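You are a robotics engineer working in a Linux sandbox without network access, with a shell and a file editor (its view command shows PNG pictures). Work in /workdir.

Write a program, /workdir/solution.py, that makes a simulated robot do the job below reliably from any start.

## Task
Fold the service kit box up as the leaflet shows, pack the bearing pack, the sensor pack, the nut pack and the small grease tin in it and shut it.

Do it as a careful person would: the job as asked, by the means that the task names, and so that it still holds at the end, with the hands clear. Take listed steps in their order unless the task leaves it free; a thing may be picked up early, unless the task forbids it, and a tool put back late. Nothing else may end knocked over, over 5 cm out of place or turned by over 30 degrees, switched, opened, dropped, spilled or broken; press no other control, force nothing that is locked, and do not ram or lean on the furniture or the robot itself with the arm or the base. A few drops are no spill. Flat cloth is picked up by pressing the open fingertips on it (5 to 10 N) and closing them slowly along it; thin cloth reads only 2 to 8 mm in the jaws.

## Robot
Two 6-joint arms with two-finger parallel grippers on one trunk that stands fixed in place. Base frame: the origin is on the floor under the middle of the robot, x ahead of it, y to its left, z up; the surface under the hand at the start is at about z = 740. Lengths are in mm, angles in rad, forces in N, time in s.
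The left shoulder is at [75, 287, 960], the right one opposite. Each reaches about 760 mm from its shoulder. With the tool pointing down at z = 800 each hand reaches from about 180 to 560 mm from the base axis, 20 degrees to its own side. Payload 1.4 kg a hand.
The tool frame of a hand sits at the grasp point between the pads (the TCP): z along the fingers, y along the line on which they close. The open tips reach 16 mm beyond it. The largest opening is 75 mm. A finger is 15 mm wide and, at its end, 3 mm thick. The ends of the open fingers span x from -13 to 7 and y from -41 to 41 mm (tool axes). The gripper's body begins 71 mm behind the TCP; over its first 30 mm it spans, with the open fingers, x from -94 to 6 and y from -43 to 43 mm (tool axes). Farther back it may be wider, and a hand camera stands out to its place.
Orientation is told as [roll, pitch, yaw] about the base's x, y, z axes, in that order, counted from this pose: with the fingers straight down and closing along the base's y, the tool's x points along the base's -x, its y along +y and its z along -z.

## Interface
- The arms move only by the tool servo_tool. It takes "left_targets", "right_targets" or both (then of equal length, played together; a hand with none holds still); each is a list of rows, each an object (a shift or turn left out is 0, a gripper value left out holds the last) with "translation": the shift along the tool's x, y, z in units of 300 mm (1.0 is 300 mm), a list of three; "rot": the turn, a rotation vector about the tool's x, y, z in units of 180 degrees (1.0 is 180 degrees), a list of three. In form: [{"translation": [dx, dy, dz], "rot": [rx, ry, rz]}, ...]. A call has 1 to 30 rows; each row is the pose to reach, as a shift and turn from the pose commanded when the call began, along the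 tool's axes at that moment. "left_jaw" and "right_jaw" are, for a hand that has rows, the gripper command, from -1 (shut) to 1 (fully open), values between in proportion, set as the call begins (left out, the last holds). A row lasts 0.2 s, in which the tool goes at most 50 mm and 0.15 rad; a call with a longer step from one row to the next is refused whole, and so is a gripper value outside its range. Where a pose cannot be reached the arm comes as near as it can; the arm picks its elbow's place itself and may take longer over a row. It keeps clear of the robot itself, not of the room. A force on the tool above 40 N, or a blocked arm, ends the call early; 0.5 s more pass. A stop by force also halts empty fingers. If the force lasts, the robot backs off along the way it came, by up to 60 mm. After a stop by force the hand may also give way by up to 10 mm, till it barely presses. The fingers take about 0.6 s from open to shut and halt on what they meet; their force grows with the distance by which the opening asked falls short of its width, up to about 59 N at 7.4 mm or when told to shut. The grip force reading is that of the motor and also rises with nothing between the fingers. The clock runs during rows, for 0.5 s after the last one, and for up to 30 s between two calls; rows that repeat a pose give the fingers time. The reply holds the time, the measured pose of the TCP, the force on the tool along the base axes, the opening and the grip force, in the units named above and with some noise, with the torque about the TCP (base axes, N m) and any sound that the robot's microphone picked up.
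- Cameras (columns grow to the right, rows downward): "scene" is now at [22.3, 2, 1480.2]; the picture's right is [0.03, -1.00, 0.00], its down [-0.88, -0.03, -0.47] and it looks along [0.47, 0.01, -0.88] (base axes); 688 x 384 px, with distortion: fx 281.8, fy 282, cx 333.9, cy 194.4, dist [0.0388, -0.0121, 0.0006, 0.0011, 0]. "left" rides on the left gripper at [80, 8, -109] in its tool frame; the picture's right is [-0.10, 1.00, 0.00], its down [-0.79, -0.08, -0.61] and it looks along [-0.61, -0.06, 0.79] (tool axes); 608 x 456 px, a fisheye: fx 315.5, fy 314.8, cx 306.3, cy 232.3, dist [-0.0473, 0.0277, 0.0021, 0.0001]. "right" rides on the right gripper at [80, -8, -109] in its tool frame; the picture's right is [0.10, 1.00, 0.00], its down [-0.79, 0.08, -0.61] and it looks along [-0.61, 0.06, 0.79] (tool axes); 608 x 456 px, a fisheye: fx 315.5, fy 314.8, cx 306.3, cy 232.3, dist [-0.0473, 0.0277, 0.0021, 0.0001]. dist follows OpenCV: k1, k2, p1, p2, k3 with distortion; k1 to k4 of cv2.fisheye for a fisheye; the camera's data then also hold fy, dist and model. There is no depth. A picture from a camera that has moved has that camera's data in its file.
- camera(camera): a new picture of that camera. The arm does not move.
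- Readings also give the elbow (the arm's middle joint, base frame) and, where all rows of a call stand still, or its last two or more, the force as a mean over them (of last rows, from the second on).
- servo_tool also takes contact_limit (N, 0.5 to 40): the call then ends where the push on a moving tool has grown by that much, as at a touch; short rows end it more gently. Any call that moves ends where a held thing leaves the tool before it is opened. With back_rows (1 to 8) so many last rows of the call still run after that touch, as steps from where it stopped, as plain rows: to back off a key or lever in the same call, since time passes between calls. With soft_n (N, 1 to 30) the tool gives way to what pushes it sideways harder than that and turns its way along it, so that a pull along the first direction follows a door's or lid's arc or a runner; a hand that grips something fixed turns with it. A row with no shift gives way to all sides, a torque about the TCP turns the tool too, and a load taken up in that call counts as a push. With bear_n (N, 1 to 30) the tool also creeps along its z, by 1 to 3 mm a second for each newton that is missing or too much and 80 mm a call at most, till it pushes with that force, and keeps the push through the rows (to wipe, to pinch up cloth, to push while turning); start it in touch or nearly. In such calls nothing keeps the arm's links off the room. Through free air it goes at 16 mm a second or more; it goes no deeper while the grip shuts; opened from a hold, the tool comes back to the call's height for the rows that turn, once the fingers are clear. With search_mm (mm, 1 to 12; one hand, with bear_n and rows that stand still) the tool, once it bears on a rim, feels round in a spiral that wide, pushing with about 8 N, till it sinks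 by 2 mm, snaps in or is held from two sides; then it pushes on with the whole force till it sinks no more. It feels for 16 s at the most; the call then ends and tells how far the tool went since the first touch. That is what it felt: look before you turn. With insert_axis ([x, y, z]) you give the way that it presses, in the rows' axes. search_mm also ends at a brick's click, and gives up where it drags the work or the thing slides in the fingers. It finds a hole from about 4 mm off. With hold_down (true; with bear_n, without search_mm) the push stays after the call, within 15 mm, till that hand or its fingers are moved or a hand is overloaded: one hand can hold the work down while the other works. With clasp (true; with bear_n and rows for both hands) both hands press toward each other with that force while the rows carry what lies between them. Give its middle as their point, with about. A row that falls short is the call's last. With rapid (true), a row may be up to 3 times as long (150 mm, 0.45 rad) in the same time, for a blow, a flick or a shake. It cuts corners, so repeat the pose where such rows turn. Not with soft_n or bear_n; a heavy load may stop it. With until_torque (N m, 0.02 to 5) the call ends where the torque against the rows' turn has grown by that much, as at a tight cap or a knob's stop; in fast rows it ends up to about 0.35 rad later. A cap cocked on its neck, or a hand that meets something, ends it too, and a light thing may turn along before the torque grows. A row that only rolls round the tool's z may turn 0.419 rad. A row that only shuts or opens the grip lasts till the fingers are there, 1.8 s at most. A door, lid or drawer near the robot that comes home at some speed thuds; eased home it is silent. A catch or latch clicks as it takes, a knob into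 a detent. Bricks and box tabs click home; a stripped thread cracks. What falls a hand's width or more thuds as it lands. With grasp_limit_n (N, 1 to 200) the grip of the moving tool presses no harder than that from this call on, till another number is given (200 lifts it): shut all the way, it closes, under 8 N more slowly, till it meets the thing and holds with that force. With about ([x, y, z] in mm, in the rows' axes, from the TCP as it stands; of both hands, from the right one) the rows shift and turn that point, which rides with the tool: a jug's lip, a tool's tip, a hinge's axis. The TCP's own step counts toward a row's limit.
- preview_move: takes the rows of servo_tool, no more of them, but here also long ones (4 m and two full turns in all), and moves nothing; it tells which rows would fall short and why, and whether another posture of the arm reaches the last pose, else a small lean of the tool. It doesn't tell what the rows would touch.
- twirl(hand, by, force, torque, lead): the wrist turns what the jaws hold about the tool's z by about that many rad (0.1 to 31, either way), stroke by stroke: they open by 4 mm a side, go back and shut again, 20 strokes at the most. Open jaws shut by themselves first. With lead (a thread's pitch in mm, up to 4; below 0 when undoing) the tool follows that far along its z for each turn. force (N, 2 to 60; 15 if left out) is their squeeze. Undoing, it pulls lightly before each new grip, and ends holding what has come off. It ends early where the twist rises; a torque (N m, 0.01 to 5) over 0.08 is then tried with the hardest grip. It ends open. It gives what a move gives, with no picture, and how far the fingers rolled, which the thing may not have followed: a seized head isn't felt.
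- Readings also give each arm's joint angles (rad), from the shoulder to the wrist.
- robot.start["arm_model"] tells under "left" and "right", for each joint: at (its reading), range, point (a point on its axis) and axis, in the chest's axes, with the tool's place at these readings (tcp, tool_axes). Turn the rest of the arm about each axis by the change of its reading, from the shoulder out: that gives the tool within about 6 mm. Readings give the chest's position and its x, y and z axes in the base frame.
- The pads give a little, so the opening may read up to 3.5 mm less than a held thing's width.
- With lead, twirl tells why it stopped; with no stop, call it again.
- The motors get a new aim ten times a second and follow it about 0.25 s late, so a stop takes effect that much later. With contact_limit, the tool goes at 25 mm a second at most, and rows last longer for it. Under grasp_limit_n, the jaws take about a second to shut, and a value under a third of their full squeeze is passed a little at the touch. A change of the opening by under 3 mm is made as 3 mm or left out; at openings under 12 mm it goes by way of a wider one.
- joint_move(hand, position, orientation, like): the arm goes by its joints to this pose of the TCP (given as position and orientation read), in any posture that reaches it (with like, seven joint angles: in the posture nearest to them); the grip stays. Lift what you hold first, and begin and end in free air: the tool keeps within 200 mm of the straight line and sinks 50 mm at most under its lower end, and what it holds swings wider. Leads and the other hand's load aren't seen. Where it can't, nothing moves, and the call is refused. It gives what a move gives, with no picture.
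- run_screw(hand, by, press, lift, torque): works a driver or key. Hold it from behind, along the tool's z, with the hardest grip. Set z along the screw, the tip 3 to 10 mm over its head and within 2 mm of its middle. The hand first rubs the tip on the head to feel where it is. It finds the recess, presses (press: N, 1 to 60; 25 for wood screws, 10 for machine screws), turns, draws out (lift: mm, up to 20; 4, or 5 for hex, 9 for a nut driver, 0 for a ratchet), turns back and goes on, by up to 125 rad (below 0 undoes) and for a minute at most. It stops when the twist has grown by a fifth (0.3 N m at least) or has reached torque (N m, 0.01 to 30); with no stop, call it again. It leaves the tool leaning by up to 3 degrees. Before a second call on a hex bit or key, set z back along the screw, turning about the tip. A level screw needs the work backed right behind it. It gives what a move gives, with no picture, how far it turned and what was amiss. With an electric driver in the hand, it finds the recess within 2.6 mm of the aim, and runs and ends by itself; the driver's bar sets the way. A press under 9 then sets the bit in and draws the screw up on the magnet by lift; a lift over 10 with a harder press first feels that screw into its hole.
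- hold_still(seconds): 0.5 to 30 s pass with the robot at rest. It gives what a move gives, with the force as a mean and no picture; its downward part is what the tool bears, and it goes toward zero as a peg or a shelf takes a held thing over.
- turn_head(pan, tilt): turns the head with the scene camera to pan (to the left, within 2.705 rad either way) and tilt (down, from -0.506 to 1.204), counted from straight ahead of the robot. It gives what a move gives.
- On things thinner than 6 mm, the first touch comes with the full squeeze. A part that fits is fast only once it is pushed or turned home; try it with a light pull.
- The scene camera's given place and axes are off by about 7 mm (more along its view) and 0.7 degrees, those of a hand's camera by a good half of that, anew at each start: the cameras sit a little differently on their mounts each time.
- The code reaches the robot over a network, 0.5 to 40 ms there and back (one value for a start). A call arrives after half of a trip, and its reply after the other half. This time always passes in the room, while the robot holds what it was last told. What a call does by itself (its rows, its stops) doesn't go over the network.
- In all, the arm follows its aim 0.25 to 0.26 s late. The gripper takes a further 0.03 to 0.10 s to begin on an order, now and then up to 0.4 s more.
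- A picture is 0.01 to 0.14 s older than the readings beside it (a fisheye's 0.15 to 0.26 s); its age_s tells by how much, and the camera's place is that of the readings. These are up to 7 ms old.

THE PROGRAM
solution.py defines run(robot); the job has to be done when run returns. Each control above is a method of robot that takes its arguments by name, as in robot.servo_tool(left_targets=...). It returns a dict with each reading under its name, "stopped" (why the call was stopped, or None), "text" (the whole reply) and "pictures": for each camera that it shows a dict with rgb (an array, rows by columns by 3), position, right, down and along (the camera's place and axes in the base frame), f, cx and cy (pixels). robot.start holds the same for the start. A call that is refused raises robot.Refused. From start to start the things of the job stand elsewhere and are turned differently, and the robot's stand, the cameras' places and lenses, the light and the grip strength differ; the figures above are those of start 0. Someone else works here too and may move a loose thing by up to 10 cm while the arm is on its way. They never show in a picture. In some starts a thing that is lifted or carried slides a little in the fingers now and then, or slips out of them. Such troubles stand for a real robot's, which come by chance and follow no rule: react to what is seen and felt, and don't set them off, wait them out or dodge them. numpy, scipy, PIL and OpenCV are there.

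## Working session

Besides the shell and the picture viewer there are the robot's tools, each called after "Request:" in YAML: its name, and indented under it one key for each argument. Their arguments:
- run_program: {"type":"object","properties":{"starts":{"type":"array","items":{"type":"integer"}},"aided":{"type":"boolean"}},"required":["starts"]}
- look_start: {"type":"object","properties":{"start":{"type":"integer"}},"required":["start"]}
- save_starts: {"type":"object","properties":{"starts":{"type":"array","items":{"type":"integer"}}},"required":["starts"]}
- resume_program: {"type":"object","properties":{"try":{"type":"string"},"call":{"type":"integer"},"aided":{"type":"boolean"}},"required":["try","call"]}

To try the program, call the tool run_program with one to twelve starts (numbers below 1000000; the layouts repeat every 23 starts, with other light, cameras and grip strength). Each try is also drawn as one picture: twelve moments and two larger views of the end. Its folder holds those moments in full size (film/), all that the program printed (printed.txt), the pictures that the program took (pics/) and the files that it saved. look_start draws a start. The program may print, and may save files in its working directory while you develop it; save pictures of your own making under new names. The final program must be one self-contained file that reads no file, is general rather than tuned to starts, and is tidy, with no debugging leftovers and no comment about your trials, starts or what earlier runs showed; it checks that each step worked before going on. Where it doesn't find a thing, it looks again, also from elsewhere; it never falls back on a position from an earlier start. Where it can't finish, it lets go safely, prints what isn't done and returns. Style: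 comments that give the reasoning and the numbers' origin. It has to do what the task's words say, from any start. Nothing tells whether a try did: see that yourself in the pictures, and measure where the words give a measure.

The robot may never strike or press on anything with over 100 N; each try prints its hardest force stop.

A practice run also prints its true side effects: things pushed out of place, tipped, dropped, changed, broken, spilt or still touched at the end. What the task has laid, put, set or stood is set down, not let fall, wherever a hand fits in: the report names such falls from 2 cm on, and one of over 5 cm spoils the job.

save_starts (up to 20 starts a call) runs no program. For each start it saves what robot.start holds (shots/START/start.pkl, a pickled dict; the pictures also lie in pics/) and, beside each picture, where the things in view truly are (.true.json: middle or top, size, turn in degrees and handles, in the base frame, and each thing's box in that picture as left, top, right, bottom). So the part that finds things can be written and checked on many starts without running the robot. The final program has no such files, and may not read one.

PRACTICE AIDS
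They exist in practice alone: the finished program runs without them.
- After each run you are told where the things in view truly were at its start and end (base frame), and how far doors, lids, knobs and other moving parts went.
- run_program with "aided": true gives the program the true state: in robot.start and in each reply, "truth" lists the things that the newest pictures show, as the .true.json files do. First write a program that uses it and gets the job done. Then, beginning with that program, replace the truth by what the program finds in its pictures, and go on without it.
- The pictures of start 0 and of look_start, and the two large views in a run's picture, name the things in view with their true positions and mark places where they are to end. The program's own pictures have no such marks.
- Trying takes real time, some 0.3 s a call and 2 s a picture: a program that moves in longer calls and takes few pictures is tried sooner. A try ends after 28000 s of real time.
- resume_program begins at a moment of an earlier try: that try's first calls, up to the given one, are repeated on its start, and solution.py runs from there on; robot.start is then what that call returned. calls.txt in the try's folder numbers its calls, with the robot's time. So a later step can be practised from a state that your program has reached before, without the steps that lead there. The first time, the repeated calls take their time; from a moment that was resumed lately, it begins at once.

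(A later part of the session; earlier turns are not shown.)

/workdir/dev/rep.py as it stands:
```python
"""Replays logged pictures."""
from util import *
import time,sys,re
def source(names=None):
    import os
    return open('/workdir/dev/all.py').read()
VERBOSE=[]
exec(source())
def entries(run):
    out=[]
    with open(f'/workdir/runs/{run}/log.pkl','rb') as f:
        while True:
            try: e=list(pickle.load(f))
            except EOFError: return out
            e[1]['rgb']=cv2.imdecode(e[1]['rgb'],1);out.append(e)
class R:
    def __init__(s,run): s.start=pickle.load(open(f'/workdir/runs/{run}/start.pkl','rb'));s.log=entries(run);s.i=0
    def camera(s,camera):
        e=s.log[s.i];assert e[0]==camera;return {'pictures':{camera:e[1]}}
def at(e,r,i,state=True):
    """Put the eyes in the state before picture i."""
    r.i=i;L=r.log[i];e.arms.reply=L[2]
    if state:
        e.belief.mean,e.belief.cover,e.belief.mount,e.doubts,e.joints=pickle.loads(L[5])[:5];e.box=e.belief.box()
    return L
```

```bash
cd /workdir && for s in 51 57; do echo "#### $s"; sed -n '/lift of the back/,$p' runs/100_start$s/log.txt | grep -v "^--" | cut -c1-170 | grep -v "^grasp" | head -48; done; ls runs/100_start48 runs/100_start48/pics | head -40 | tr '\n' ' '
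```

```text
#### 51
== lift of the back: left 24 [70, 15, 18] (-45, -10) call 598
held 1247s call 622 b=71 l=-8 w+=108 | l [ 81.3  88.6 114.6] want [ 77.3  88.1 114.9] F [2.7 2.1 0.3] w 2.4 32.2
  #85 r 1256s 54/54 d[ 1.3 -2.7  0.1] e[-3 7 1] b=32?(31) l=-1?(-2)
  #86 l 1256s 88/92 d[-0.1  3.4  0.7] e[-3 5 1] b=31(31) l=-2(-2)
== bend of the flap: left 25 [118, 15, 0, 1, 0] (50, -35) call 629
held 1302s call 647 fl=120 | l [ -0.8 261.7  52.3] want [  0.  255.9  57.2] F [-1.   2.   0.9] w 2.2 52.0
  #89 r 1311s 75/79 d[ 1.1 -3.  -0.1] e[-5 5 1] b=13? fl=9?(69)
  #90 l 1311s 90/116 d[-1.9 -0.1 -0.4] e[-4 5 1] b=36 fl=13(69) w+=91?(91)
  #91 s 1311s 73/81 e[-4 5 1] fl=14?(69) w+=117 w-=97?(95)
  #92 l 1315s 13/76 LOST d[0. 0. 0.] e[-4 5 1] b=36(20) fl=14?(69) w-=97?
  #93 s 1323s 122/145 e[-4 5 1] b=35(20) fl=40(69) w+=118(91) w-=86?(95)
  #94 r 1328s 75/102 d[-0.  -0.5  1.3] e[-4 5 1] b=35(20) fl=40?(69) w-=86?(95)
  #95 l 1333s 56/68 d[-1.4  1.1  0.2] e[-4 5 1] b=35(20) fl=20(69) w-=86?(95)
  #96 r 1337s 48/67 d[ 0.3 -0.4 -0.7] e[-4 5 1] b=35(20) fl=41(69) w+=113?(91) w-=87(95)
== bend of the flap: left 28 [118, 15, 30, 1, 0] (-50, 35) call 666
  #97 r 1344s 63/70 d[-1.7 -0.  -0.6] e[-3 6 1] b=35(20) fl=20? w-=81?
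bend of the flap: the box is not folded as it was
  #98 r 1349s 76/86 d[-0.2 -0.4  0.1] e[-3 6 1] b=35(20) fl=41? w+=113? w-=78
  #99 l 1349s 73/81 d[-0.9 -0.6  0.2] e[-3 6 1] b=34(20) fl=14 w+=113 w-=80?
  #100 s 1349s 85/93 e[-3 6 1] b=34(20) fl=22? w-=80?
  #101 l 1356s 58/134 d[-0.1 -0.3  1. ] e[-3 6 1] b=34(20) fl=21(69) w-=80(95)
== bend of the flap: left 29 [118, 15, 0, 1, 0] (50, -35) call 677
  #102 r 1362s 68/77 d[1.7 1.4 1. ] e[-4 5 1] b=34(20) fl=21(69) w-=80(95)
  #103 l 1374s 13/13 d[0. 0. 0.] e[-4 5 1] b=34(20) fl=21(69)
held 1398s call 695 fl=121 w+=91 w-=95 | l [ -1.3 248.1  49.9] want [ -0.  255.3  58.9] F [ 0.3 -0.9  1.3] w 2.0 51.8
  #104 r 1407s 80/80 d[ 0.2  0.2 -0.2] e[-4 5 1] b=3? fl=67?(72) w-=80(95)
  #105 l 1407s 88/90 d[ 1.2 -0.4 -1.5] e[-4 5 1] b=13 fl=70(72) w+=113? w-=80?(95)
  #106 s 1407s 111/111 e[-3 5 1] w+=91 w-=93(95)
== carry nut pack: right z [ 0.  -0.3 -1. ] [ 538.  -182.4] -> [429.2  69.5 743. ] call 703
== carry bearing pack: right z [ 0.  0. -1.] [ 497.6 -252.2] -> [356.4  44.8 743. ] call 722
== carry small grease tin: right z [ 0.  0. -1.] [ 337.8 -276.7] -> [448.   14.5 743. ] call 741
== carry sensor pack: right z [ 0.  0. -1.] [ 396.  -222.2] -> [373.9  -8.8 743. ] call 758
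== carry sensor pack: right z [ 0.  0. -1.] [ 394.  -291.1] -> [373.9  -8.8 743. ] call 760
== shut of the lid: left 26 [1, 12] 0 call 779
shut of the lid: the left hand is held up
  #122 r 1552s 56/58 d[ 0.1  0.1 -0.3] e[-2 4 1] b=-4? l=22?(-1) fl=37?(72)
  #123 l 1552s 0/0 d[0. 0. 0.] e[-2 4 1] b=9 l=5(-1) fl=62?(72)
  #124 s 1552s 163/166 e[-3 5 1] fl=71(72)
== shut of the lid: left 23 [1, 12] 0 call 798
shut of the lid: the left hand is held up
  #127 r 1575s 55/80 d[-1.   0.2 -0.5] e[-2 4 1] b=-4? l=23?(-1) fl=32?(72)
  #128 l 1575s 0/0 d[0. 0. 0.] e[-2 4 1] b=8 l=6(-1) fl=55(72)
== shut of the lid: left 17 [1, 12] 0 call 816
  #130 l 1589s 86/86 d[ 1.8  0.7 -0.1] e[-2 4 1] fl=55(72)
shut of the lid: the left hand is held up
  #131 r 1599s 59/63 d[-0.9 -0.5  0. ] e[-2 4 1] b=-4? l=21?(-1) fl=69?(72)
  #132 l 1599s 0/0 d[0. 0. 0.] e[-2 4 1] b=11 l=1(-1) fl=70(72)
== shut of the lid: left 15 [1, 12] 0 call 836
#### 57
== lift of the back: left 21 [70, 15, 18] (-45, -10) call 597
held 1280s call 621 b=71 l=-9 w+=105 | l [ 81.4  87.9 115.4] want [ 78.9  87.9 115.1] F [ 1.4  1.8 -0.5] w 2.3 31.8
  #88 r 1289s 87/87 d[-0.4 -0.3  0.2] e[-4 -1 -0] b=32? l=-1?(-2)
  #89 l 1289s 87/103 d[1.5 0.3 0.3] e[-4 -2 -0] b=32 l=-2(-2)
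== bend of the flap: left 25 [118, 15, 0, 1, 0] (50, -35) call 628
held 1336s call 647 fl=119 | l [ -0.2 259.8  54.9] want [  0.  256.1  56.5] F [-0.5  0.8  1.5] w 2.0 60.5
  #92 r 1345s 79/79 d[ 0.9 -2.8 -0.3] e[-5 -1 0] b=16? fl=9?(68)
  #93 l 1345s 68/90 d[-0.6  0.2 -0.2] e[-5 -1 0] b=37 fl=16(68) w+=89?(89)
  #94 s 1345s 72/82 e[-5 -1 1] fl=17?(68) w+=116(89) w-=96?(90)
  #95 l 1349s 12/82 LOST d[0. 0. 0.] e[-5 -1 1] b=36(21) fl=17?(68) w-=96?
  #96 s 1357s 122/146 e[-5 -1 1] b=36(21) fl=40(68) w+=116(89) w-=96?(90)
  #97 r 1362s 4/59 LOST d[0. 0. 0.] e[-5 -1 1] b=36(21) fl=40(68) w+=116(89) w-=96?(90)
  #98 s 1368s 137/166 e[-5 -1 1] b=36(21) fl=40(68) w+=116(89) w-=52(90)
== bend of the flap: left 30 [118, 15, 0, 1, 0] (-50, 35) call 665
  #99 r 1375s 16/100 LOST d[0. 0. 0.] e[-5 -1 1] b=36(21) w-=52(90)
  #100 s 1375s 111/139 e[-5 -1 1] b=36(21) w-=52(90)
  #101 l 1386s 62/76 d[-0.5  0.2 -0.1] e[-5 -1 1] b=32(21) fl=40(68) w+=113? w-=53?
held 1412s call 684 b=6 l=-2 fl=121 w+=89 w-=90 | l [ -2.3 253.9  42.4] want [  0.  258.7  47.1] F [-0.7  0.1  0.2] w 2.0 47.9
  #102 r 1421s 58/58 d[-1.3 -0.3  0. ] e[-4 -0 0] b=17? fl=66?(72) w+=85?(89) w-=88?(90)
  #103 l 1421s 122/122 d[ 0.9 -1.   0.1] e[-4 0 1] b=15 fl=72(72) w+=93(89) w-=90(90)
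== carry nut pack: right z [ 0.  0. -1.] [ 511.1 -277.3] -> [355.6  49.1 743. ] call 691
== carry bearing pack: right z [ 0.  0. -1.] [ 416.4 -218.9] -> [373.7  -4.4 743. ] call 710
  #107 r 1458s 10/41 LOST d[0. 0. 0.] e[-3 0 1]
== carry small grease tin: right z [ 0.  0. -1.] [ 259.3 -197.8] -> [447.8  20.5 743. ] call 729
== carry sensor pack: right z [ 0.  -0.3 -1. ] [ 515.3 -201.3] -> [429.5  73.1 743. ] call 748
== shut of the lid: left 22 [1, 12] 0 call 764
shut of the lid: the left hand is held up
  #118 r 1571s 100/100 d[-0.3  0.6 -0.3] e[-3 -2 1] b=-4? l=23?(-2) fl=86?(72)
  #119 l 1571s 0/0 d[0. 0. 0.] e[-3 -2 1] b=9 l=6(-2) fl=55(72)
== drag of the box: left 33 ['side-', 0, -1, 0, 1] None call 785
== shut of the lid: left 37 [1, 0] 0 call 800
  #122 r 1600s 146/147 d[-0.6 -0.6 -0.3] e[-3 -2 0] fl=55(72)
  #123 l 1611s 78/78 d[1.1 1.  0. ] e[-3 -2 0] fl=55(72)
shut of the lid: the left hand is held up
  #124 r 1623s 88/93 d[ 0.8 -1.  -0.2] e[-5 -1 1] b=-4? l=21?(-2) fl=79?(72)
  #125 l 1623s 0/0 d[0. 0. 0.] e[-5 -1 1] b=13 l=-1(-2) fl=65(72)
== shut of the lid: left 34 [1, 0] 0 call 822
  #126 r 1625s 138/139 d[-0.1 -0.3  0.2] e[-5 -1 1] fl=65(72)
  #127 l 1634s 74/74 d[-1.5  0.6  0. ] e[-4 -1 1] fl=65(72)
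shut of the lid: the left hand is held up
  #128 r 1646s 95/99 d[-0.4  0.8 -0.1] e[-3 -2 1] b=-4? l=23?(-2) fl=46?(72)
  #129 l 1646s 0/0 d[0. 0. 0.] e[-3 -2 1] b=3 l=15(-2) fl=46(72)
== drag of the box: left 33 ['side-', 0, -1, 0, 1] None call 843
  #130 l 1662s 58/61 d[-0.5 -0.4 -0.7] e[-3 -2 0] b=3(13)
  #131 l 1679s 72/75 d[1.6 4.4 0.1] e[-4 -1 1] b=3(12)
== drag of the box: left 33 ['side-', 0, -1, 0, 1] None call 858
  #132 l 1694s 70/76 d[ 0.4 -0.1  0.4] e[-4 -1 1] b=3(12)
  #133 l 1713s 73/75 d[ 2.4  2.6 -0.2] e[-3 -0 0] b=4(12)
runs/100_start48: calls.txt film film.png glances.txt log.pkl log.txt pics printed.txt solution.py start.pkl state_1002.pkl state_1023.pkl state_109.pkl state_141.pkl state_15.pkl state_160.pkl state_197.pkl state_217.pkl state_244.pkl state_266.pkl state_293.pkl state_308.pkl state_335.pkl state_358.pkl state_37.pkl state_389.pkl state_420.pkl state_441.pkl state_462.pkl state_483.pkl state_527.pkl state_543.pkl state_56.pkl state_564.pkl state_605.pkl state_634.pkl state_659.pkl state_678.pkl state_695.pkl 
```

```bash
cd /workdir && ls runs/100_start51/pics | grep -v json | sed -n '84,96p' | tr '\n' ' '; cat dev/probe.py | head -120; ls dev
```

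```text
451_left.png 470_left.png 471_scene.png 473_left.png 491_left.png 492_scene.png 494_left.png 512_left.png 513_scene.png 517_right.png 525_left.png 561_right.png 562_left.png 

import pickle, time
np.set_printoptions(precision=1, suppress=True, linewidth=190)
NAMES = {"left side": "side-", "right side": "side+", "left front ear": "front ear-", "right front ear": "front ear+", "left back ear": "back ear-",
         "right back ear": "back ear+", "front wall": "front", "wall top": "top", "inner wall": "inner", "back wall": "back", "lid": "lid", "lid flap": "flap",
         "left lid wing": "wing-", "right lid wing": "wing+"}
SHORT = {n: "".join(w[0] for w in n.rstrip("+-").split()) + n[len(n.rstrip("+-")):] for n in CREASES}
SHORT["flap"] = "fl"; VERBOSE = []; LOG = []; TRUTH = {}; FRESH = {}


say = print
def print(*a):
    with open("log.txt", "a") as f: say(*a, file=f)


class Spy:
    """Passes calls on, keeps the truth of aided runs and logs pictures."""
    def __init__(self, robot):
        self.robot, self.start, self.Refused, self.n, self.last = robot, robot.start, robot.Refused, 0, robot.start
        self.keep(robot.start)
        pickle.dump(dict(robot.start), open("start.pkl", "wb")); self.t0 = time.time()
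    def keep(self, r):
        for t in r.get("truth", []): TRUTH[NAMES.get(t["name"].replace("service kit box ", ""), t["name"])] = t
        FRESH.clear(); FRESH.update({NAMES.get(t["name"].replace("service kit box ", ""), t["name"]): t for t in r.get("truth", [])})
        if "left_position" in r: self.last = r
    def __getattr__(self, name):
        def call(**k):
            r = getattr(self.robot, name)(**k); self.n += 1; self.keep(r); return r
        return call


def true_box():
    t = TRUTH.get("service kit box")
    return t and np.array([*t["centre"][:2], t["yaw"]])


_picture = Eyes.picture
def picture(self, camera):
    before = pickle.dumps((self.belief.mean, self.belief.cover, self.belief.mount, self.doubts, self.joints, len(self.pictures)))
    p = _picture(self, camera); self.count = getattr(self, "count", 0) + 1
    data = dict(p.data, rgb=cv2.imencode(".png", p.data["rgb"])[1])
    with open("log.pkl", "ab") as f: pickle.dump((camera, data, {k: v for k, v in self.arms.reply.items() if k != "pictures"}, dict(TRUTH), set(FRESH), before), f)
    return p
Eyes.picture = picture
_glance = Eyes.glance
def glance(self, camera):
    doubts = list(self.doubts); T0 = inverse(self.box.base) @ self.arms.pose(camera) if camera in HANDS else None
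    p = _glance(self, camera); f = self.last[1]; m = self.belief.mean[PLACE]; t = true_box()
    o = f"  #{self.count} {camera[0]} {self.arms.reply['time_s']:.0f}s {f.sum()}/{len(f)}{' LOST' * self.lost}"
    if T0 is not None: o += f" d{(inverse(self.box.base) @ self.arms.pose(camera) - T0)[:3, 3]}"
    if t is not None: o += f" e[{m[0] - t[0]:.0f} {m[1] - t[1]:.0f} {(np.degrees(m[2] / 200) - t[2] + 180) % 360 - 180:.0f}]"
    o += "".join(f" {SHORT[n]}={self.box.angles[n]:.0f}{'?' * (n in self.doubts)}" + (f"({FRESH[n]['now']:.0f})" if n in FRESH else "") for n in CREASES
                 if n in doubts or n in self.doubts or (n in FRESH and abs(FRESH[n]["now"] - self.box.angles[n]) > 6))
    LOG.append(o)
    if self.lost or re.search(r"=", o): print(o)
    return p
Eyes.glance = glance
def note(self, tag, hand=None):
    o = f"{tag} {self.arms.reply['time_s']:.0f}s call {self.robot.n} " + " ".join(f"{SHORT[n]}={FRESH[n]['now']:.0f}" for n in CREASES if n in FRESH and abs(FRESH[n]["now"] - self.box.angles[n]) > 4)
    if hand:
        B = inverse(self.box.base);k = self.arms.key[hand];r = self.arms.reply
        o += f" | {hand[0]} {apply(B @ self.arms.pose(hand), k.point)} want {apply(B @ k.pose, k.point)} F {turn(B, r[hand + '_contact_force'])} w {r[hand + '_opening']} {r[hand + '_gripper_force']}"
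    print(o)
Eyes.note = note


def snapshot(job):
    e, a = job.eyes, job.arms
    state = dict(belief=(e.belief.mean, e.belief.cover, e.belief.mount), maps=(e.to_leaflet.astype(np.float16), e.from_edge.astype(np.float16)), tc=e.table_colours, joints=e.joints,
                 items={n: (i.pose, i.packed) for n, i in e.items.items()}, arms=(a.command, a.goal, a.play, a.trim, a.jaw, a.clicks, {k: v for k, v in a.reply.items() if k != "pictures"}),
                 grip=job.space.grip, locked=job.locked, n=job.robot.n, truth=dict(TRUTH))
    with open(f"state_{job.robot.n}.pkl", "wb") as f: pickle.dump(state, f)


def restore(robot, state):
    job = Job.__new__(Job); e = job.eyes = Eyes.__new__(Eyes); a = job.arms = e.arms = Arms.__new__(Arms)
    job.robot = e.robot = a.robot = robot; e.belief = Belief(); e.belief.mean, e.belief.cover, e.belief.mount = state["belief"]; e.box = e.belief.box()
    e.to_leaflet, e.from_edge = (m.astype(np.float32) for m in state["maps"]); e.table_colours, e.joints = {k: v if isinstance(v, list) else [v] for k, v in state["tc"].items()}, state["joints"]
    e.items = {name: Item(name) for name in ITEMS}; e.doubts, e.lost, e.pictures = {}, False, []; e.fixed = set()
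    if state['locked']: e.expect(LOCKED)
    for n, i in e.items.items(): i.pose, i.packed = state["items"][n]
    a.command, a.goal, a.play, a.trim, a.jaw, a.clicks, a.reply = state["arms"]; a.errors, a.carrying = e.errors, False
    a.key = {h: Key(a.pose(h)) for h in HANDS}
    job.space = Space(a, e); job.space.grip = state["grip"]; job.surveyed, job.locked, job.attempts = True, state["locked"], Counter(); robot.n = state["n"]; TRUTH.update(state["truth"])
    return job


def wrap(name):
    plain = getattr(Job, name)
    def method(self, *a):
        snapshot(self)
        if name == "advance" and any(STOP_AT and re.search(STOP_AT, str(w)) for w in a[0]): raise Defeat("stop here")
        print(f"-- {name} call {self.robot.n} {self.arms.reply['time_s']:.0f}s real {time.time() - self.robot.t0:.0f}s box {self.eyes.belief.mean[PLACE] * (1, 1, 0.2865)}")
        return plain(self, *a)
    setattr(Job, name, method)
wrap("advance"); wrap("carry"); wrap("rake")
STATE = None; STOP_AT = None


def run(robot):
    import base64, zlib, traceback
    robot = Spy(robot)
    job = restore(robot, pickle.loads(zlib.decompress(base64.b64decode(STATE)))) if STATE else Job(robot)
    try:
        job.run(); say("DONE")
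    except Exception as x:
        say("FAILED", repr(x), "" if isinstance(x, Defeat) else traceback.format_exc()[-900:])
    open("glances.txt", "w").write("\n".join(LOG))
    say(f"end call {robot.n} {job.arms.reply['time_s']:.0f}s real {time.time() - robot.t0:.0f}s cpu {time.process_time():.0f}s")
_e.py
_t.py
all.py
body.py
cal1.pkl
cal_s1.py
col.py
dry.py
dry.txt
ed.py
exp.py
exp_cal.py
exp_once.py
exp_shut.py
fit0.py
fit1.py
fit2.py
fit3.py
kfit.py
kin.py
lay.py
lg.sh
m2.py
map.py
map410.txt
map460.txt
mk.sh
off.py
old_all.py
pn.py
probe.py
reg.py
rep.py
resid.py
rig.py
sm.py
st.py
stub.py
t.py
t1.py
t2.py
t3.py
t4.py
t5.py
tips.py
util.py
v0.py
v1.py
v2.py
v3.py
v4.py
v5.py
v6.py
v7.py
v8.py
v9.py
why.py
```

```bash
cd /workdir/dev && export OMP_NUM_THREADS=1 OPENBLAS_NUM_THREADS=1; cat v6.py; python3 v6.py 100_start51:89,90,91,93,94,96
```

```text
"""v6.py run n1,n2..: replay glances (numbers as printed) and draw them."""
from rep import *
def draw(p,box,col,im):
    for n in PANELS:
        c=box.corners(n);pts=np.vstack([np.linspace(a,b,8) for a,b in zip(c,np.roll(c,-1,0))])
        cv2.polylines(im,[np.clip(p.project(pts)*16,-3e4,3e4).astype(np.int32)],True,col,1,cv2.LINE_AA,4)
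if __name__=='__main__':
  ims=[]
  for spec in sys.argv[1:]:
    run,ns=spec.split(':');r=R(run);e=Eyes(r)
    for n in map(int,ns.split(',')):
        L=at(e,r,n-1);e.pictures=[];d=dict(e.doubts);p=e.glance(L[0]);im=p.data['rgb'].copy()
        im[p.seen==0]//=2;draw(p,e.box,(255,255,0),im)
        print(n,L[0],d,{k:round(e.box.angles[k]) for k in d},e.doubts,e.last[1].sum(),len(e.last[1]))
        if d and hasattr(e,'curve') and not e.lost: print(dict(zip(e.curve[0][::3].round().astype(int).tolist(),(e.curve[1]-e.curve[1].min())[::3].round().astype(int).tolist())))
        cv2.putText(im,f'{run} #{n}',(5,20),0,.6,(255,255,255),2);ims.append(im)
  montage(ims,2,'../pics/m.png')
89 right {'back': (np.float64(24.301294670839223), 6), 'flap': (67, 15)} {'back': 13, 'flap': 9} {'back': (np.float64(24.301294670839223), 6), 'flap': (67, 15)} 74 79
90 left {'back': (np.float64(24.301294670839223), 6), 'flap': (67, 15)} {'back': 36, 'flap': 13} {'back': (np.float64(24.301294670839223), 6), 'flap': (67, 15)} 51 52
91 scene {'wing+': (np.float64(90.67267398335687), 15)} {'wing+': 115} {'wing+': (np.float64(90.67267398335687), 15), 'flap': (np.float64(13.05716298537793), 15), 'wing-': (np.float64(95.36914071142238), 15)} 56 59
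93 scene {'flap': (np.float64(13.99984778409104), 15), 'wing-': (np.float64(97.36706522589897), 15)} {'flap': 41, 'wing-': 49} {'flap': (np.float64(13.99984778409104), 15), 'wing-': (np.float64(97.36706522589897), 15)} 106 113
94 right {'wing-': (np.float64(86.17648293790681), 15)} {'wing-': 71} {'wing-': (np.float64(86.17648293790681), 15), 'flap': (np.float64(40.0288041888791), 15), 'wing+': (np.float64(117.54506462815743), 15)} 66 78
96 right {'wing-': (np.float64(85.68331715149431), 15)} {'wing-': 80} {'wing-': (np.float64(85.68331715149431), 15), 'flap': (np.float64(19.61348729444257), 15), 'wing+': (np.float64(118.88513802551435), 15)} 32 35
```

```bash
cd /workdir && cat src/e4_eyes.py
```

```text
# ---------------------------------------------------------------- looking

# Creases that may fold instead of one before them, and the degrees which that one then lacks for each of theirs.
CHAINS = {"lid": ("back", 0.75), "inner": ("front", 0.45)}


class Eyes:
    """What is known of the scene, kept up to date from pictures."""

    def __init__(self, robot):
        self.robot, self.belief = robot, Belief()
        self.arms = Arms(robot, self.errors)
        self.items = {name: Item(name) for name in ITEMS}
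        self.to_leaflet = self.from_edge = np.full(MAP.shape[:2], 1000.0)
        self.doubts, self.fixed, self.lost, self.pictures = {}, set(), False, []
        self.table_colours, self.joints = defaultdict(list), {}
        for camera, data in robot.start["pictures"].items():
            picture = Picture(camera, data, self.table_colours[camera])
            if camera in HANDS:
                self.belief.mount[camera] = camera_mount(picture, read_pose(robot.start, camera), self.arms.opening(camera))
                self.joints[camera] = self.arms.joints(camera)
        self.box = self.belief.box()

    def errors(self, hand):
        return self.belief.mean[ERRORS[hand]]

    @contextmanager
    def without(self, *items):
        """For planning: these items are no obstacles, as they are the ones to be moved."""
        poses = [item.pose for item in items]
        for item in items:
            item.pose = None
        yield
        for item, pose in zip(items, poses):
            item.pose = pose

    def other_gaps(self, balls):
        gaps = np.hypot(on_map(self.to_leaflet, balls), np.maximum(balls[:, 2] - TABLE - LEAFLET_HEIGHT, 0)) - balls[:, 3] - 8
        low = balls[:, 2] - balls[:, 3] < TABLE + ITEM_HEIGHT + 25
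        for item in self.items.values() if low.any() else ():
            if item.pose is not None:
                gaps[low] = np.minimum(gaps[low], item.gaps(balls[low]))
        return gaps

    def inside_edge(self, nearest, y, margin):
        """The least x from `nearest` on that is this far inside the table's edge."""
        return next(x for x in range(nearest, 600, 5) if on_map(self.from_edge, [(x, y)])[0] > margin or x > 590)

    def spares_leaflet(self, way):
        """Whether the box keeps off the leaflet on this way, or at least comes no nearer than it is."""
        gaps = [self.to_leaflet[footprint(box) > 0].min() for box in way]
        return min(gaps) >= min(gaps[0] - 4, 5)

    def picture(self, camera):
        picture = Picture(camera, self.robot.camera(camera=camera)["pictures"][camera], self.table_colours[camera])
        slots = ERRORS[camera]
        if camera in HANDS:
            # What the arm's model misses changes with the posture: the tool's nudge may wander as the arm moves.
            picture.joints = self.arms.joints(camera)
            self.belief.loosen(slice(slots.stop - 6, slots.stop), 0.3 + min(np.linalg.norm(picture.joints - self.joints[camera]), 1) * 0.7)
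            self.joints[camera] = picture.joints
        else:
            self.belief.loosen(slots, 0.1)
        picture.pose = self.belief.camera(picture, self.belief.mean)
        for hand in HANDS:
            picture.hide(arm_balls(hand, self.arms.joints(hand), self.arms.opening(hand), self.arms.pose(hand)))
        return picture

    def survey(self):
        """Find the flat blank, the table and the leaflet from above; False if the blank is not seen."""
        picture = self.picture("scene")
        blank = patches(from_above(picture, picture.card, CARD) > 0.5)
        if not blank:
            return False
        middle = MAP[blank[0]].mean(0)
        tries, fits = [], []
        for yaw in np.radians(np.arange(0, 360, 30)):
            place = np.append(middle - (rz(yaw) @ MIDDLE)[:2], 200 * yaw)
            shift, score = locate(self.box.but(base=on_table(*place[:2], yaw)), [picture], (30, 30, 52), (7, 7, 7))
            tries.append((score, place + shift))
        # Turned end for end the blank covers nearly the same area: its outline decides.
        for _, place in sorted(tries, key=lambda entry: -entry[0])[:4]:
            belief = self.belief.copy()
            belief.assume(PLACE, place, (8, 8, 8))
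            found = belief.align(picture, {})[1]
            fits.append((found.mean() if len(found) > 60 else 0, belief))
        share, belief = max(fits, key=lambda entry: entry[0])
        if share < 0.85:
            return False
        self.belief, picture.pose = belief, belief.camera(picture, belief.mean)
        self.box = self.belief.box()
        return self.map_table(picture)

    def map_table(self, picture):
        green = from_above(picture, picture.has_hue("table", 0.25) & (picture.light > 70)) > 0.5
        top = np.zeros(MAP.shape[:2], np.uint8)
        parts = [part for part in patches(green) if part.sum() > 500]
        if not parts:
            return False
        cv2.fillConvexPoly(top, cv2.convexHull(np.argwhere(np.any(parts, 0))[:, ::-1].astype(np.int32)), 1)
        self.from_edge = distance_to(1 - top) - distance_to(top)
        # Whatever else is large on the table is taken to stand upright on all the table that it hides.
        other = (top > 0) & ~green & (distance_to(footprint(self.box)) > 12) & (from_above(picture, picture.seen) > 0.5)
        other = cv2.morphologyEx(other.astype(np.uint8), cv2.MORPH_OPEN, cv2.getStructuringElement(cv2.MORPH_ELLIPSE, (21, 21)))
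        self.to_leaflet = distance_to(other) - 10
        self.find_items(picture, self.items.values())
        return True

    def find_items(self, picture, items, within=np.inf):
        """Note where the picture shows these items, within so many mm of where they were; gives those seen."""
        seen, base = [], inverse(self.box.base)
        inside = (abs(MAP @ base[:2, :2].T + base[:2, 3]) < (85, 68)).all(2) & (self.box.angles["front"] > 80)
        for item in items:
            allowed = (self.from_edge > -10) & (self.to_leaflet > 0)
            if item.pose is not None:
                allowed &= np.linalg.norm(MAP - item.pose[:2, 3], axis=2) < within
            for cells, height in ((allowed & ~inside, 0), (allowed & inside, CARD)):
                pose = item.find(picture, cells, height) if cells.any() and item not in seen else None
                if pose is not None:
                    item.pose, item.packed = pose, on_map(inside, pose[None, :2, 3])[0] > 0.5
                    seen.append(item)
        return seen

    def expect(self, angles, base=None):
        """The box has been touched: it may have shifted, and these creases are now at about (angle, spread).

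        With a spread over 5 the angle is in doubt and has to be searched for; 0 tells that a crease is locked for good.
        """
        self.pictures = []
        self.belief.loosen(ANGLES, [2 * (self.box.angles[name] > 6 and name not in self.fixed) for name in CREASES])          # what lies flat stays flat
        if base is not None:
            self.belief.assume(PLACE, (*base[:2, 3], 200 * np.arctan2(base[1, 0], base[0, 0])), 7)
        self.belief.loosen(PLACE, (3, 3, 5))
        for name, (angle, spread) in angles.items():
            self.belief.assume([ANGLES.start + CREASES.index(name)], angle, np.clip(spread, 1, 4))
            self.doubts.pop(name, None)
            if spread > 5:
                self.doubts[name] = angle, spread
            elif not spread:
                self.fixed.add(name)
        self.box = self.belief.box()

    def agrees(self, picture, belief, more_doubts=()):
        """Adopt the belief, fitted to the picture, if the outline is mostly there; None if too little of it is in view.

        A panel whose outline is missing while the rest fits has its crease put in doubt.
        """
        doubts = {**self.doubts, **dict(more_doubts)}
        for _ in range(2):
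            fitted = belief.copy()
            panels, found = fitted.align(picture, doubts)
            self.last = panels, found  # DEV
            missing = [name for i, name in enumerate(CREASES, 1)
                       if name not in self.fixed and np.sum(panels == i) >= 8 and found[panels == i].mean() < 0.3]
            if not missing or found.mean() < 0.45:
                break
            doubts.update({name: (self.box.angles[name], 15) for name in missing})
        if len(found) >= 15 and found.mean() > 0.65:
            self.belief, self.box, self.doubts = fitted, fitted.box(), doubts
            return True
        picture.pose = self.belief.camera(picture, self.belief.mean)
        return None if len(found) < 15 else False

    def glance(self, camera):
        """Take a picture as the camera stands, and learn from it."""
        picture = self.picture(camera)
        self.belief.loosen(PLACE, 0.5)
        before = self.belief.copy()
        verdict = self.agrees(picture, before)
        if verdict is False:
            moved = before.copy()
            moved.assume(PLACE, moved.mean[PLACE] + locate(self.box, [picture], (112, 112, 120), (17, 17, 9))[0], (5, 5, 8))
            # The head sees enough of the box to find it even when all its loose panels have swung elsewhere.
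            loose = {name: (angle, 20) for name, angle in self.box.angles.items() if angle > 6 and name not in self.fixed}
            for belief, doubts in [(moved, {})] + [(before, loose), (moved, loose)] * (camera == "scene" and self.lost):
                if self.agrees(picture, belief, doubts):
                    verdict, before, self.pictures = True, belief, []
                    break
        self.lost = self.lost if verdict is None else not verdict
        if verdict is not False:
            self.pictures = self.pictures[-6:] + [picture]
        if verdict is not False and self.doubts:
            for name in [name for name in CREASES if name in self.doubts]:
                self.read_angle(name, before)
            if verdict:
                self.agrees(picture, before)
        return picture

    def read_angle(self, name, also):
        """Try all angles of a crease on the last pictures; the doubt ends when two or more leave only one."""
        guess, spread = self.doubts[name]
        angles = np.arange(max(guess - 4 * spread, -40 if "ear" in name else -4), min(guess + 4 * spread, 115), 3.0)          # no crease keeps more
        first, lack = CHAINS.get(name, (name, 0))
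        tries = np.array([(angle, share * (self.box.angles[name] - angle)) for share in {0, lack} for angle in angles])
        tries = tries[self.box.angles[first] + tries[:, 1] > -4 - 40 * (first == name)]

        def folds(angle, change):
            return {first: self.box.angles[first] + change, name: angle}

        shapes = [self.box.but(folds(*row)) for row in tries]
        cost = np.log1p((((tries - (guess, 0)) / (spread, 10)) ** 2).sum(1))
        for picture in self.pictures:
            picture.pose = self.belief.camera(picture, self.belief.mean)
            cost += misfit(self.box, first, shapes, picture) / 0.4
        odds = np.exp(cost.min() - cost)
        near = abs(tries - tries[cost.argmin()]).max(1) < 7
        for crease, angle in folds(*odds[near] @ tries[near] / odds[near].sum()).items():
            for belief in (self.belief, also):
                belief.assume([ANGLES.start + CREASES.index(crease)], angle, 3)
        self.box = self.belief.box()
        if odds[near].sum() > 0.97 * odds.sum() and len(self.pictures) > 1:
            del self.doubts[name]
```

View /workdir/pics/m.png

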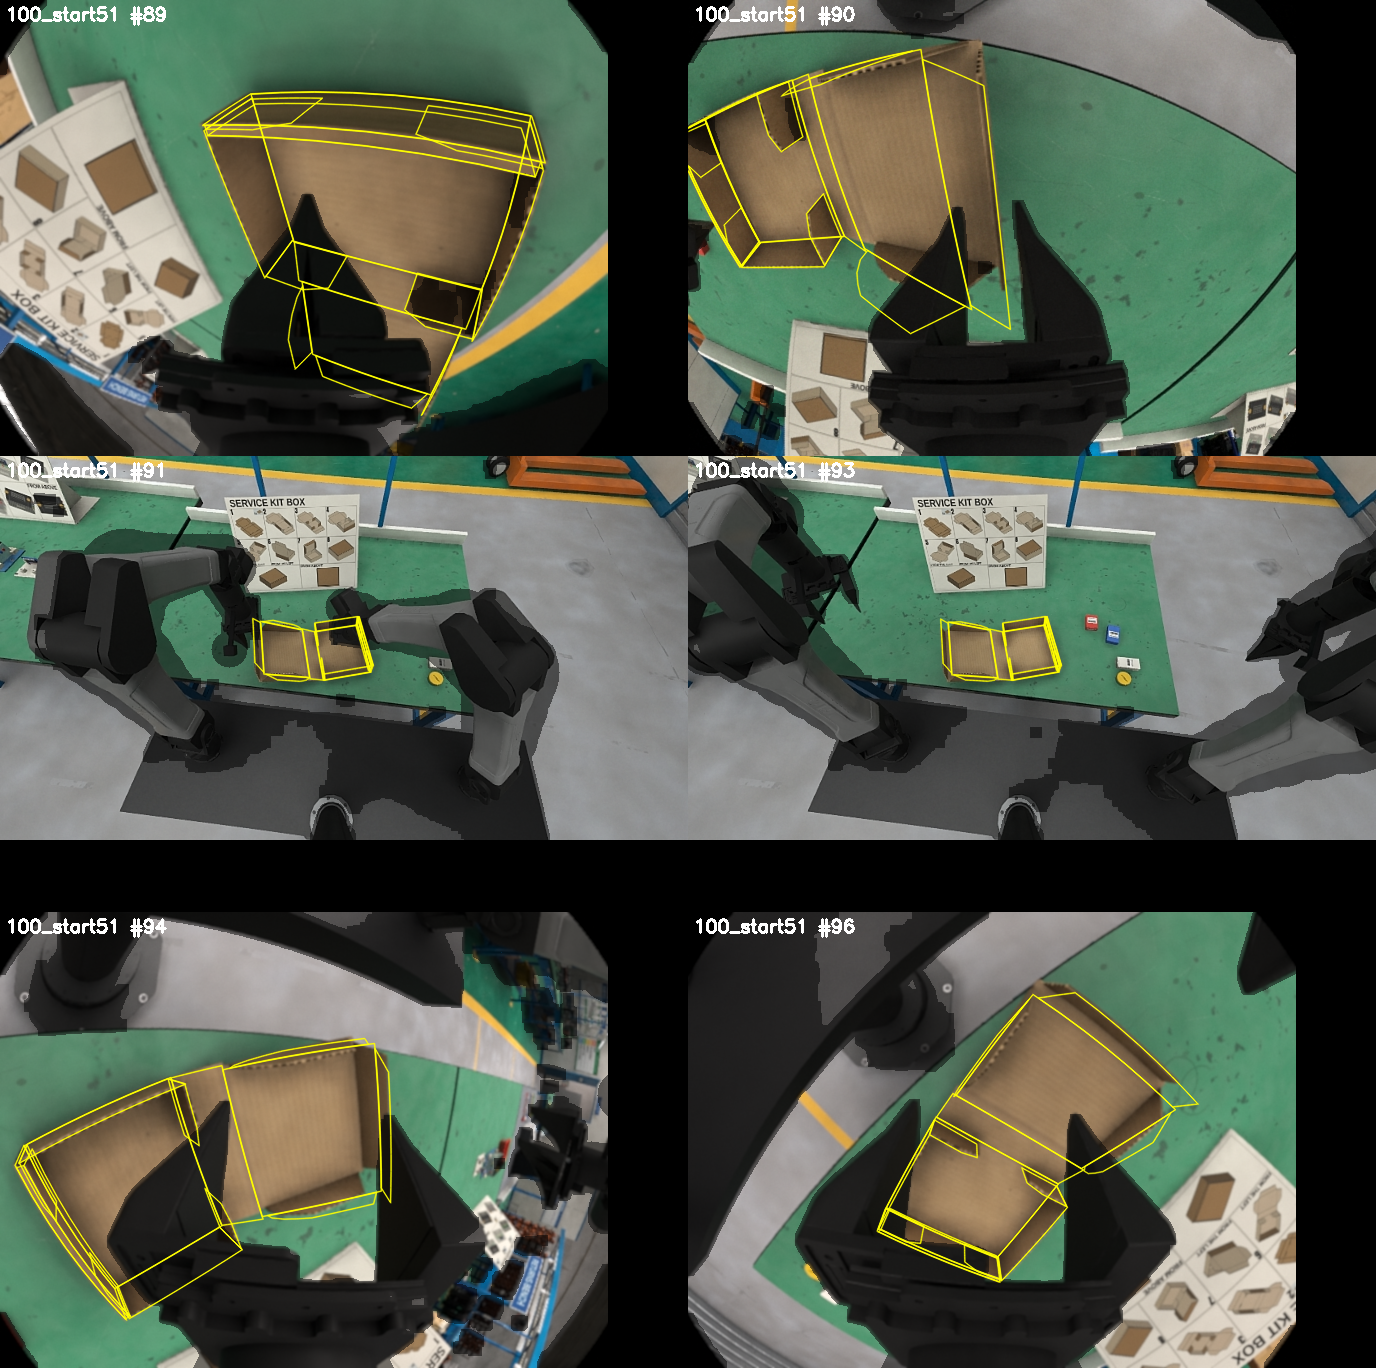

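```bash
cd /workdir && sed -n '/^def misfit/,$p' src/e2_belief.py; grep -n "^def \|^class \|    def " src/e2_belief.py src/e1_picture.py; cat src/e3_things.py; cat dev/rep.py
```

```text
def misfit(box, name, shapes, picture):
    """How badly each of these shapes, which differ from the box beyond one crease, explains a picture.

    It is the area (cm2) in which card is wrongly there or missing, and the length (cm) of cut edges that do not
    show, less that of those that do. Only these tell a panel from the card behind it.
    """
    family, eye = with_children(name), picture.pose[:3, 3]
    corners = picture.project(np.vstack([shape.corners(other) for shape in shapes[::3] + shapes[-1:] for other in family]))
    low, high = (np.clip(v, 0, np.array(picture.card.shape[::-1]) - 1).astype(int) for v in (corners.min(0) - 8, corners.max(0) + 8))
    step = int(np.sqrt(np.prod(high - low) / 4000)) + 1
    v, u = (a.ravel() for a in np.mgrid[low[1]:high[1]:step, low[0]:high[0]:step])
    v, u = (a[picture.seen[v, u] > 0] for a in (v, u))
    if len(u) < 30:
        return np.zeros(len(shapes))
    rays, card = picture.rays(np.column_stack([u, v])), picture.card[v, u]
    bare = np.isinf(box.hits(eye, rays, [other for other in PANELS if other not in family])).all(0)
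    pixel = np.linalg.norm(box.crease(name)[:3, 3] - eye) / picture.data["f"]          # mm
    own = among(family)[RIM_PANEL]
    drawn = np.zeros(picture.card.shape, np.uint8)

    def edges(shape, chosen):
        points = placed_rims(shape)[0][chosen]
        distances = np.linalg.norm(points - eye, axis=1)
        uv = picture.project(points)
        return uv[(shape.hits(eye, units(points - eye)).min(0) > distances - 7) & (sample(picture.seen, uv) > 0.9)]

    # An edge that the other panels account for is no evidence.
    for spot in edges(box, ~own):
        cv2.circle(drawn, tuple(spot.astype(int)), int(5 / pixel) + 1, 1, -1)
    evidence = (0.45 - picture.edges) * (1 - drawn)
    costs = []
    for shape in shapes:
        wrong = np.isinf(shape.hits(eye, rays[bare], family)).all(0) == card[bare]
        uv = edges(shape, own & RIM_CUT)
        costs.append((wrong.sum() * (step * pixel / 10) ** 2, 0.7 * sample(evidence, uv).sum() if len(uv) else 0))
    return np.sum(costs, 1)
src/e2_belief.py:16:def rim_points():
src/e2_belief.py:31:def placed_rims(box):
src/e2_belief.py:38:def dots(a, b):
src/e2_belief.py:42:def units(vectors):
src/e2_belief.py:46:def outline(box, picture, doubts):
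src/e2_belief.py:71:def find_edges(picture, uv, normals, spread):
src/e2_belief.py:87:class Belief:
src/e2_belief.py:88:    def __init__(self):
src/e2_belief.py:93:    def box(self):
src/e2_belief.py:97:    def spreads(self):
src/e2_belief.py:100:    def copy(self):
src/e2_belief.py:105:    def assume(self, slots, values, spread):
src/e2_belief.py:110:    def loosen(self, slots, spread):
src/e2_belief.py:114:    def camera(self, picture, mean):
src/e2_belief.py:120:    def motions(self, picture, box):
src/e2_belief.py:130:    def align(self, picture, doubts):
src/e2_belief.py:168:def locate(box, pictures, spans, counts):
src/e2_belief.py:174:    def score(rows):
src/e2_belief.py:181:def misfit(box, name, shapes, picture):
src/e2_belief.py:201:    def edges(shape, chosen):
src/e1_picture.py:12:def sample(image, uv):
src/e1_picture.py:18:def hue_of(rgb):
src/e1_picture.py:22:def table_colour(rgb, earlier):
src/e1_picture.py:34:class Picture:
src/e1_picture.py:35:    def __init__(self, camera, data, table_colours):
src/e1_picture.py:57:    def has_hue(self, name, within):
src/e1_picture.py:60:    def project(self, points, pose=None):
src/e1_picture.py:76:    def rays(self, uv):
src/e1_picture.py:82:    def hide(self, balls):
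src/e1_picture.py:92:def best_of(score, start, spans, counts, rounds=3):
src/e1_picture.py:102:def camera_mount(picture, tool, opening):
src/e1_picture.py:111:    def contrast(shifts, gap):


# ---------------------------------------------------------------- the other things

# Width and length, measured in pictures; then the colour channel that stands out, and how far the hue may be off.
ITEMS = {"bearing pack": (40, 66, 2, 0.3), "sensor pack": (36, 70, 2, 0.17), "nut pack": (40, 56, 0, 0.4),
         "small grease tin": (43, 43, 0, 0.45)}
ITEM_HEIGHT = 18.0
LEAFLET_HEIGHT = 290.0

# A map of all that the arms can reach, in cells of 4 mm.
CELL, MAP_CORNER = 4.0, np.array([100.0, -700.0])
MAP = np.stack(np.mgrid[:225, :400], -1) * CELL + MAP_CORNER


def from_above(picture, image, height=0.0):
    return sample(image, picture.project(np.dstack([MAP, np.full(MAP.shape[:2], TABLE + height)])))


def on_map(image, points):
    cells = ((np.asarray(points)[..., :2] - MAP_CORNER) / CELL).clip(0, np.array(MAP.shape[:2]) - 1.01)
    return sample(image, cells[..., ::-1])


def footprint(box):
    cells = np.zeros(MAP.shape[:2], np.uint8)
    for name in PANELS:
        cv2.fillConvexPoly(cells, np.round((box.corners(name)[:, :2] - MAP_CORNER)[:, ::-1] / CELL).astype(np.int32), 1)
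    return cells


def distance_to(cells):
    return cv2.distanceTransform(1 - cells.astype(np.uint8), cv2.DIST_L2, 5).clip(0, 250) * CELL


def patches(cells):
    """The connected parts of a mask, the largest first."""
    count, labels = cv2.connectedComponents(cells.astype(np.uint8))
    return [labels == i for i in np.argsort(-np.bincount(labels.ravel())) if i][:20]


class Item:
    def __init__(self, name):
        self.name, self.pose, self.packed = name, None, False
        self.width, self.length, self.channel, self.tolerance = ITEMS[name]
        self.round = self.width == self.length

    def rim(self, grown):
        """Points round the top's outline, grown by so many mm."""
        half = np.array([self.width, self.length]) / 2
        if self.round:
            xy = np.array([(cos(a), sin(a)) for a in range(0, 360, 15)]) * (half + grown)
        else:
            xy = np.array([p for s in (1, -1) for t in np.linspace(-0.8, 0.8, 6)
                           for p in ((s * (half[0] + grown), t * half[1]), (t * half[0], s * (half[1] + grown)))])
        return np.column_stack([xy, np.full(len(xy), ITEM_HEIGHT)])

    def turned_like(self, other):
        """Its pose, of all that look alike the one that is turned most like another."""
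        turns = range(0, 360, 2 if self.round else 180)
        return min((self.pose @ frame(R=rz(np.radians(angle))) for angle in turns), key=lambda pose: separation(pose, other)[1])

    def gaps(self, balls):
        p = apply(inverse(self.pose), balls[:, :3])
        beside = (np.linalg.norm(p[:, :2], axis=1) - self.width / 2 if self.round else
                  np.linalg.norm(np.maximum(abs(p[:, :2]) - (self.width / 2, self.length / 2), 0), axis=1))
        return np.hypot(np.maximum(beside, 0), np.maximum(p[:, 2] - ITEM_HEIGHT, 0)) - balls[:, 3]

    def find(self, picture, allowed, height=0.0):
        """Where this item lies in a picture, in the allowed cells of the map and at this height; None if it is not seen well."""
        own = (picture.has_hue(self.name, self.tolerance) & (picture.light > (170 if "sensor" in self.name else 110) - 10 * height)).astype(np.float32)
        above = from_above(picture, own, height + ITEM_HEIGHT)
        blobs = (cv2.GaussianBlur(above, (0, 0), 3) - cv2.GaussianBlur(above, (0, 0), 9)) * allowed
        inside = self.rim(-6)
        # The label covers the middle of a pack.
        inside = inside if self.round else inside[abs(inside[:, 1]) > 16]
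        channel = picture.rgb[..., self.channel].copy()

        def mean_at(image, points, rows):
            placed = np.einsum("rij,nj->rni", [rz(yaw) for yaw in rows[:, 2]], points) + (rows * (1, 1, 0) + (0, 0, TABLE + height))[:, None]
            return sample(image, picture.project(placed)).mean(1)

        def cover(rows):
            return mean_at(own, inside, rows) - mean_at(own, self.rim(6), rows) / 2 - mean_at(own, self.rim(20), rows)

        def contrast(rows):
            return cover(rows) + (mean_at(channel, self.rim(-2), rows) - mean_at(channel, self.rim(2), rows)) / 50

        found = []
        for _ in range(4):
            peak = MAP[np.unravel_index(blobs.argmax(), blobs.shape)]
            if blobs.max() > 0.1:
                found.append(best_of(cover, (*peak, 0), (24, 24, 1.44), (9, 9, 12), 2))
            blobs[np.linalg.norm(MAP - peak, axis=2) < 40] = 0
        found = [entry for entry in found if mean_at(picture.seen, self.rim(0), entry[0][None])[0] > 0.7]
        place, score = max(found, key=lambda entry: entry[1], default=(None, 0))
        return raised(on_table(*best_of(contrast, place, (8, 8, 0.3), (9, 9, 9))[0]), height) if score > 0.55 else None
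"""Replays logged pictures."""
from util import *
import time,sys,re
def source(names=None):
    import os
    return open('/workdir/dev/all.py').read()
VERBOSE=[]
exec(source())
def entries(run):
    out=[]
    with open(f'/workdir/runs/{run}/log.pkl','rb') as f:
        while True:
            try: e=list(pickle.load(f))
            except EOFError: return out
            e[1]['rgb']=cv2.imdecode(e[1]['rgb'],1);out.append(e)
class R:
    def __init__(s,run): s.start=pickle.load(open(f'/workdir/runs/{run}/start.pkl','rb'));s.log=entries(run);s.i=0
    def camera(s,camera):
        e=s.log[s.i];assert e[0]==camera;return {'pictures':{camera:e[1]}}
def at(e,r,i,state=True):
    """Put the eyes in the state before picture i."""
    r.i=i;L=r.log[i];e.arms.reply=L[2]
    if state:
        e.belief.mean,e.belief.cover,e.belief.mount,e.doubts,e.joints=pickle.loads(L[5])[:5];e.box=e.belief.box()
    return L
```

```bash
cd /workdir && for s in 54 55; do echo "#### $s"; sed -n '/bend of the flap/,$p' runs/100_start$s/log.txt | grep -v "^-- carry" | cut -c1-150 | grep -v "^grasp" | head -40; done
```

```text
#### 54
== bend of the flap: left 25 [118, 15, 0, 1, 0] (0, 35) call 818
held 1766s call 836 b=13 fl=119 | l [ -5.  260.8  52.8] want [  0.  256.1  56.6] F [-1.  2.  0.] w 2.1 52.9
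  #119 r 1775s 99/99 d[-0.4  1.  -0.2] e[11 0 0] b=17?(16) fl=61?(68)
  #120 l 1775s 81/93 d[ 1.6 -2.6 -0.1] e[10 1 0] b=17(16) fl=67(68)
== carry nut pack: right z [ 0.   0.5 -0.9] [ 640.4 -239.6] -> [371.5  -2.3 743. ] call 843
== carry bearing pack: right z [ 0.   0.3 -1. ] [ 573.3 -161.3] -> [361.7  52.7 743. ] call 862
== carry bearing pack: right z [ 0.   0.3 -1. ] [ 559.8 -120.9] -> [361.8  53.  743. ] call 864
== carry small grease tin: right z [ 0.  0. -1.] [ 374.4 -222.4] -> [448.1  12.1 743. ] call 886
== carry sensor pack: right z [ 0.  -0.3 -1. ] [ 536.  -240.4] -> [438.5  67.9 743. ] call 905
-- rake call 924 1908s real 2208s box [407.3  27.1  10.2]
#### 55
== bend of the flap: left 38 [118, 45, 30, 1, -15] (0, 35) call 719
STOP stopped in row 16 (right hand): the arm was blocked; the commanded pose is now the measured one []
bend of the flap: the hand was stopped
STOP  ['row 1 (row 1: the arm would meet the other arm; short by 9.0 mm and 0.0 rad)']
  #105 r 1476s 24/28 d[ 0.1  0.4 -0. ] e[5 12 0] b=34? fl=20?(88)
  #106 l 1476s 4/11 d[0. 0. 0.] e[5 12 0] b=37 fl=97(88)
== carry nut pack: right z [ 0.  0. -1.] [ 573.8 -165.3] -> [361.9   0.5 743. ] call 743
  #107 r 1487s 15/23 d[ 41.4 -78.7   0.2] e[-11 15 -5] fl=97(55)
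nut pack: a pose is out of the right arm's reach
  #109 r 1509s 58/58 d[-0.7  2.2 -0.5] e[-3 10 -0] fl=46?(55)
  #110 s 1514s 133/136 e[-2 9 -0] fl=57(55)
== carry nut pack: left z [ 0.  0. -1.] [349.6 -30.7] -> [430.4 124.4 743. ] call 761
== carry bearing pack: right z [ 0.  -0.3 -1. ] [ 377.3 -233.8] -> [347.4  76.5 743. ] call 780
== carry small grease tin: right z [ 0.   0.5 -0.9] [ 635.8 -310.4] -> [425.7  67.7 743. ] call 800
== carry sensor pack: right z [ 0.  0. -1.] [ 474.7 -201.3] -> [353.9 131.5 743. ] call 820
  #120 r 1618s 0/0 LOST d[0. 0. 0.] e[-1 8 0]
  #122 r 1645s 67/76 d[-1.2  0.9  0.1] e[-0 7 -0] w-=90?(90)
-- rake call 839 1645s real 1809s box [389.9  93.3  -6.1]
```

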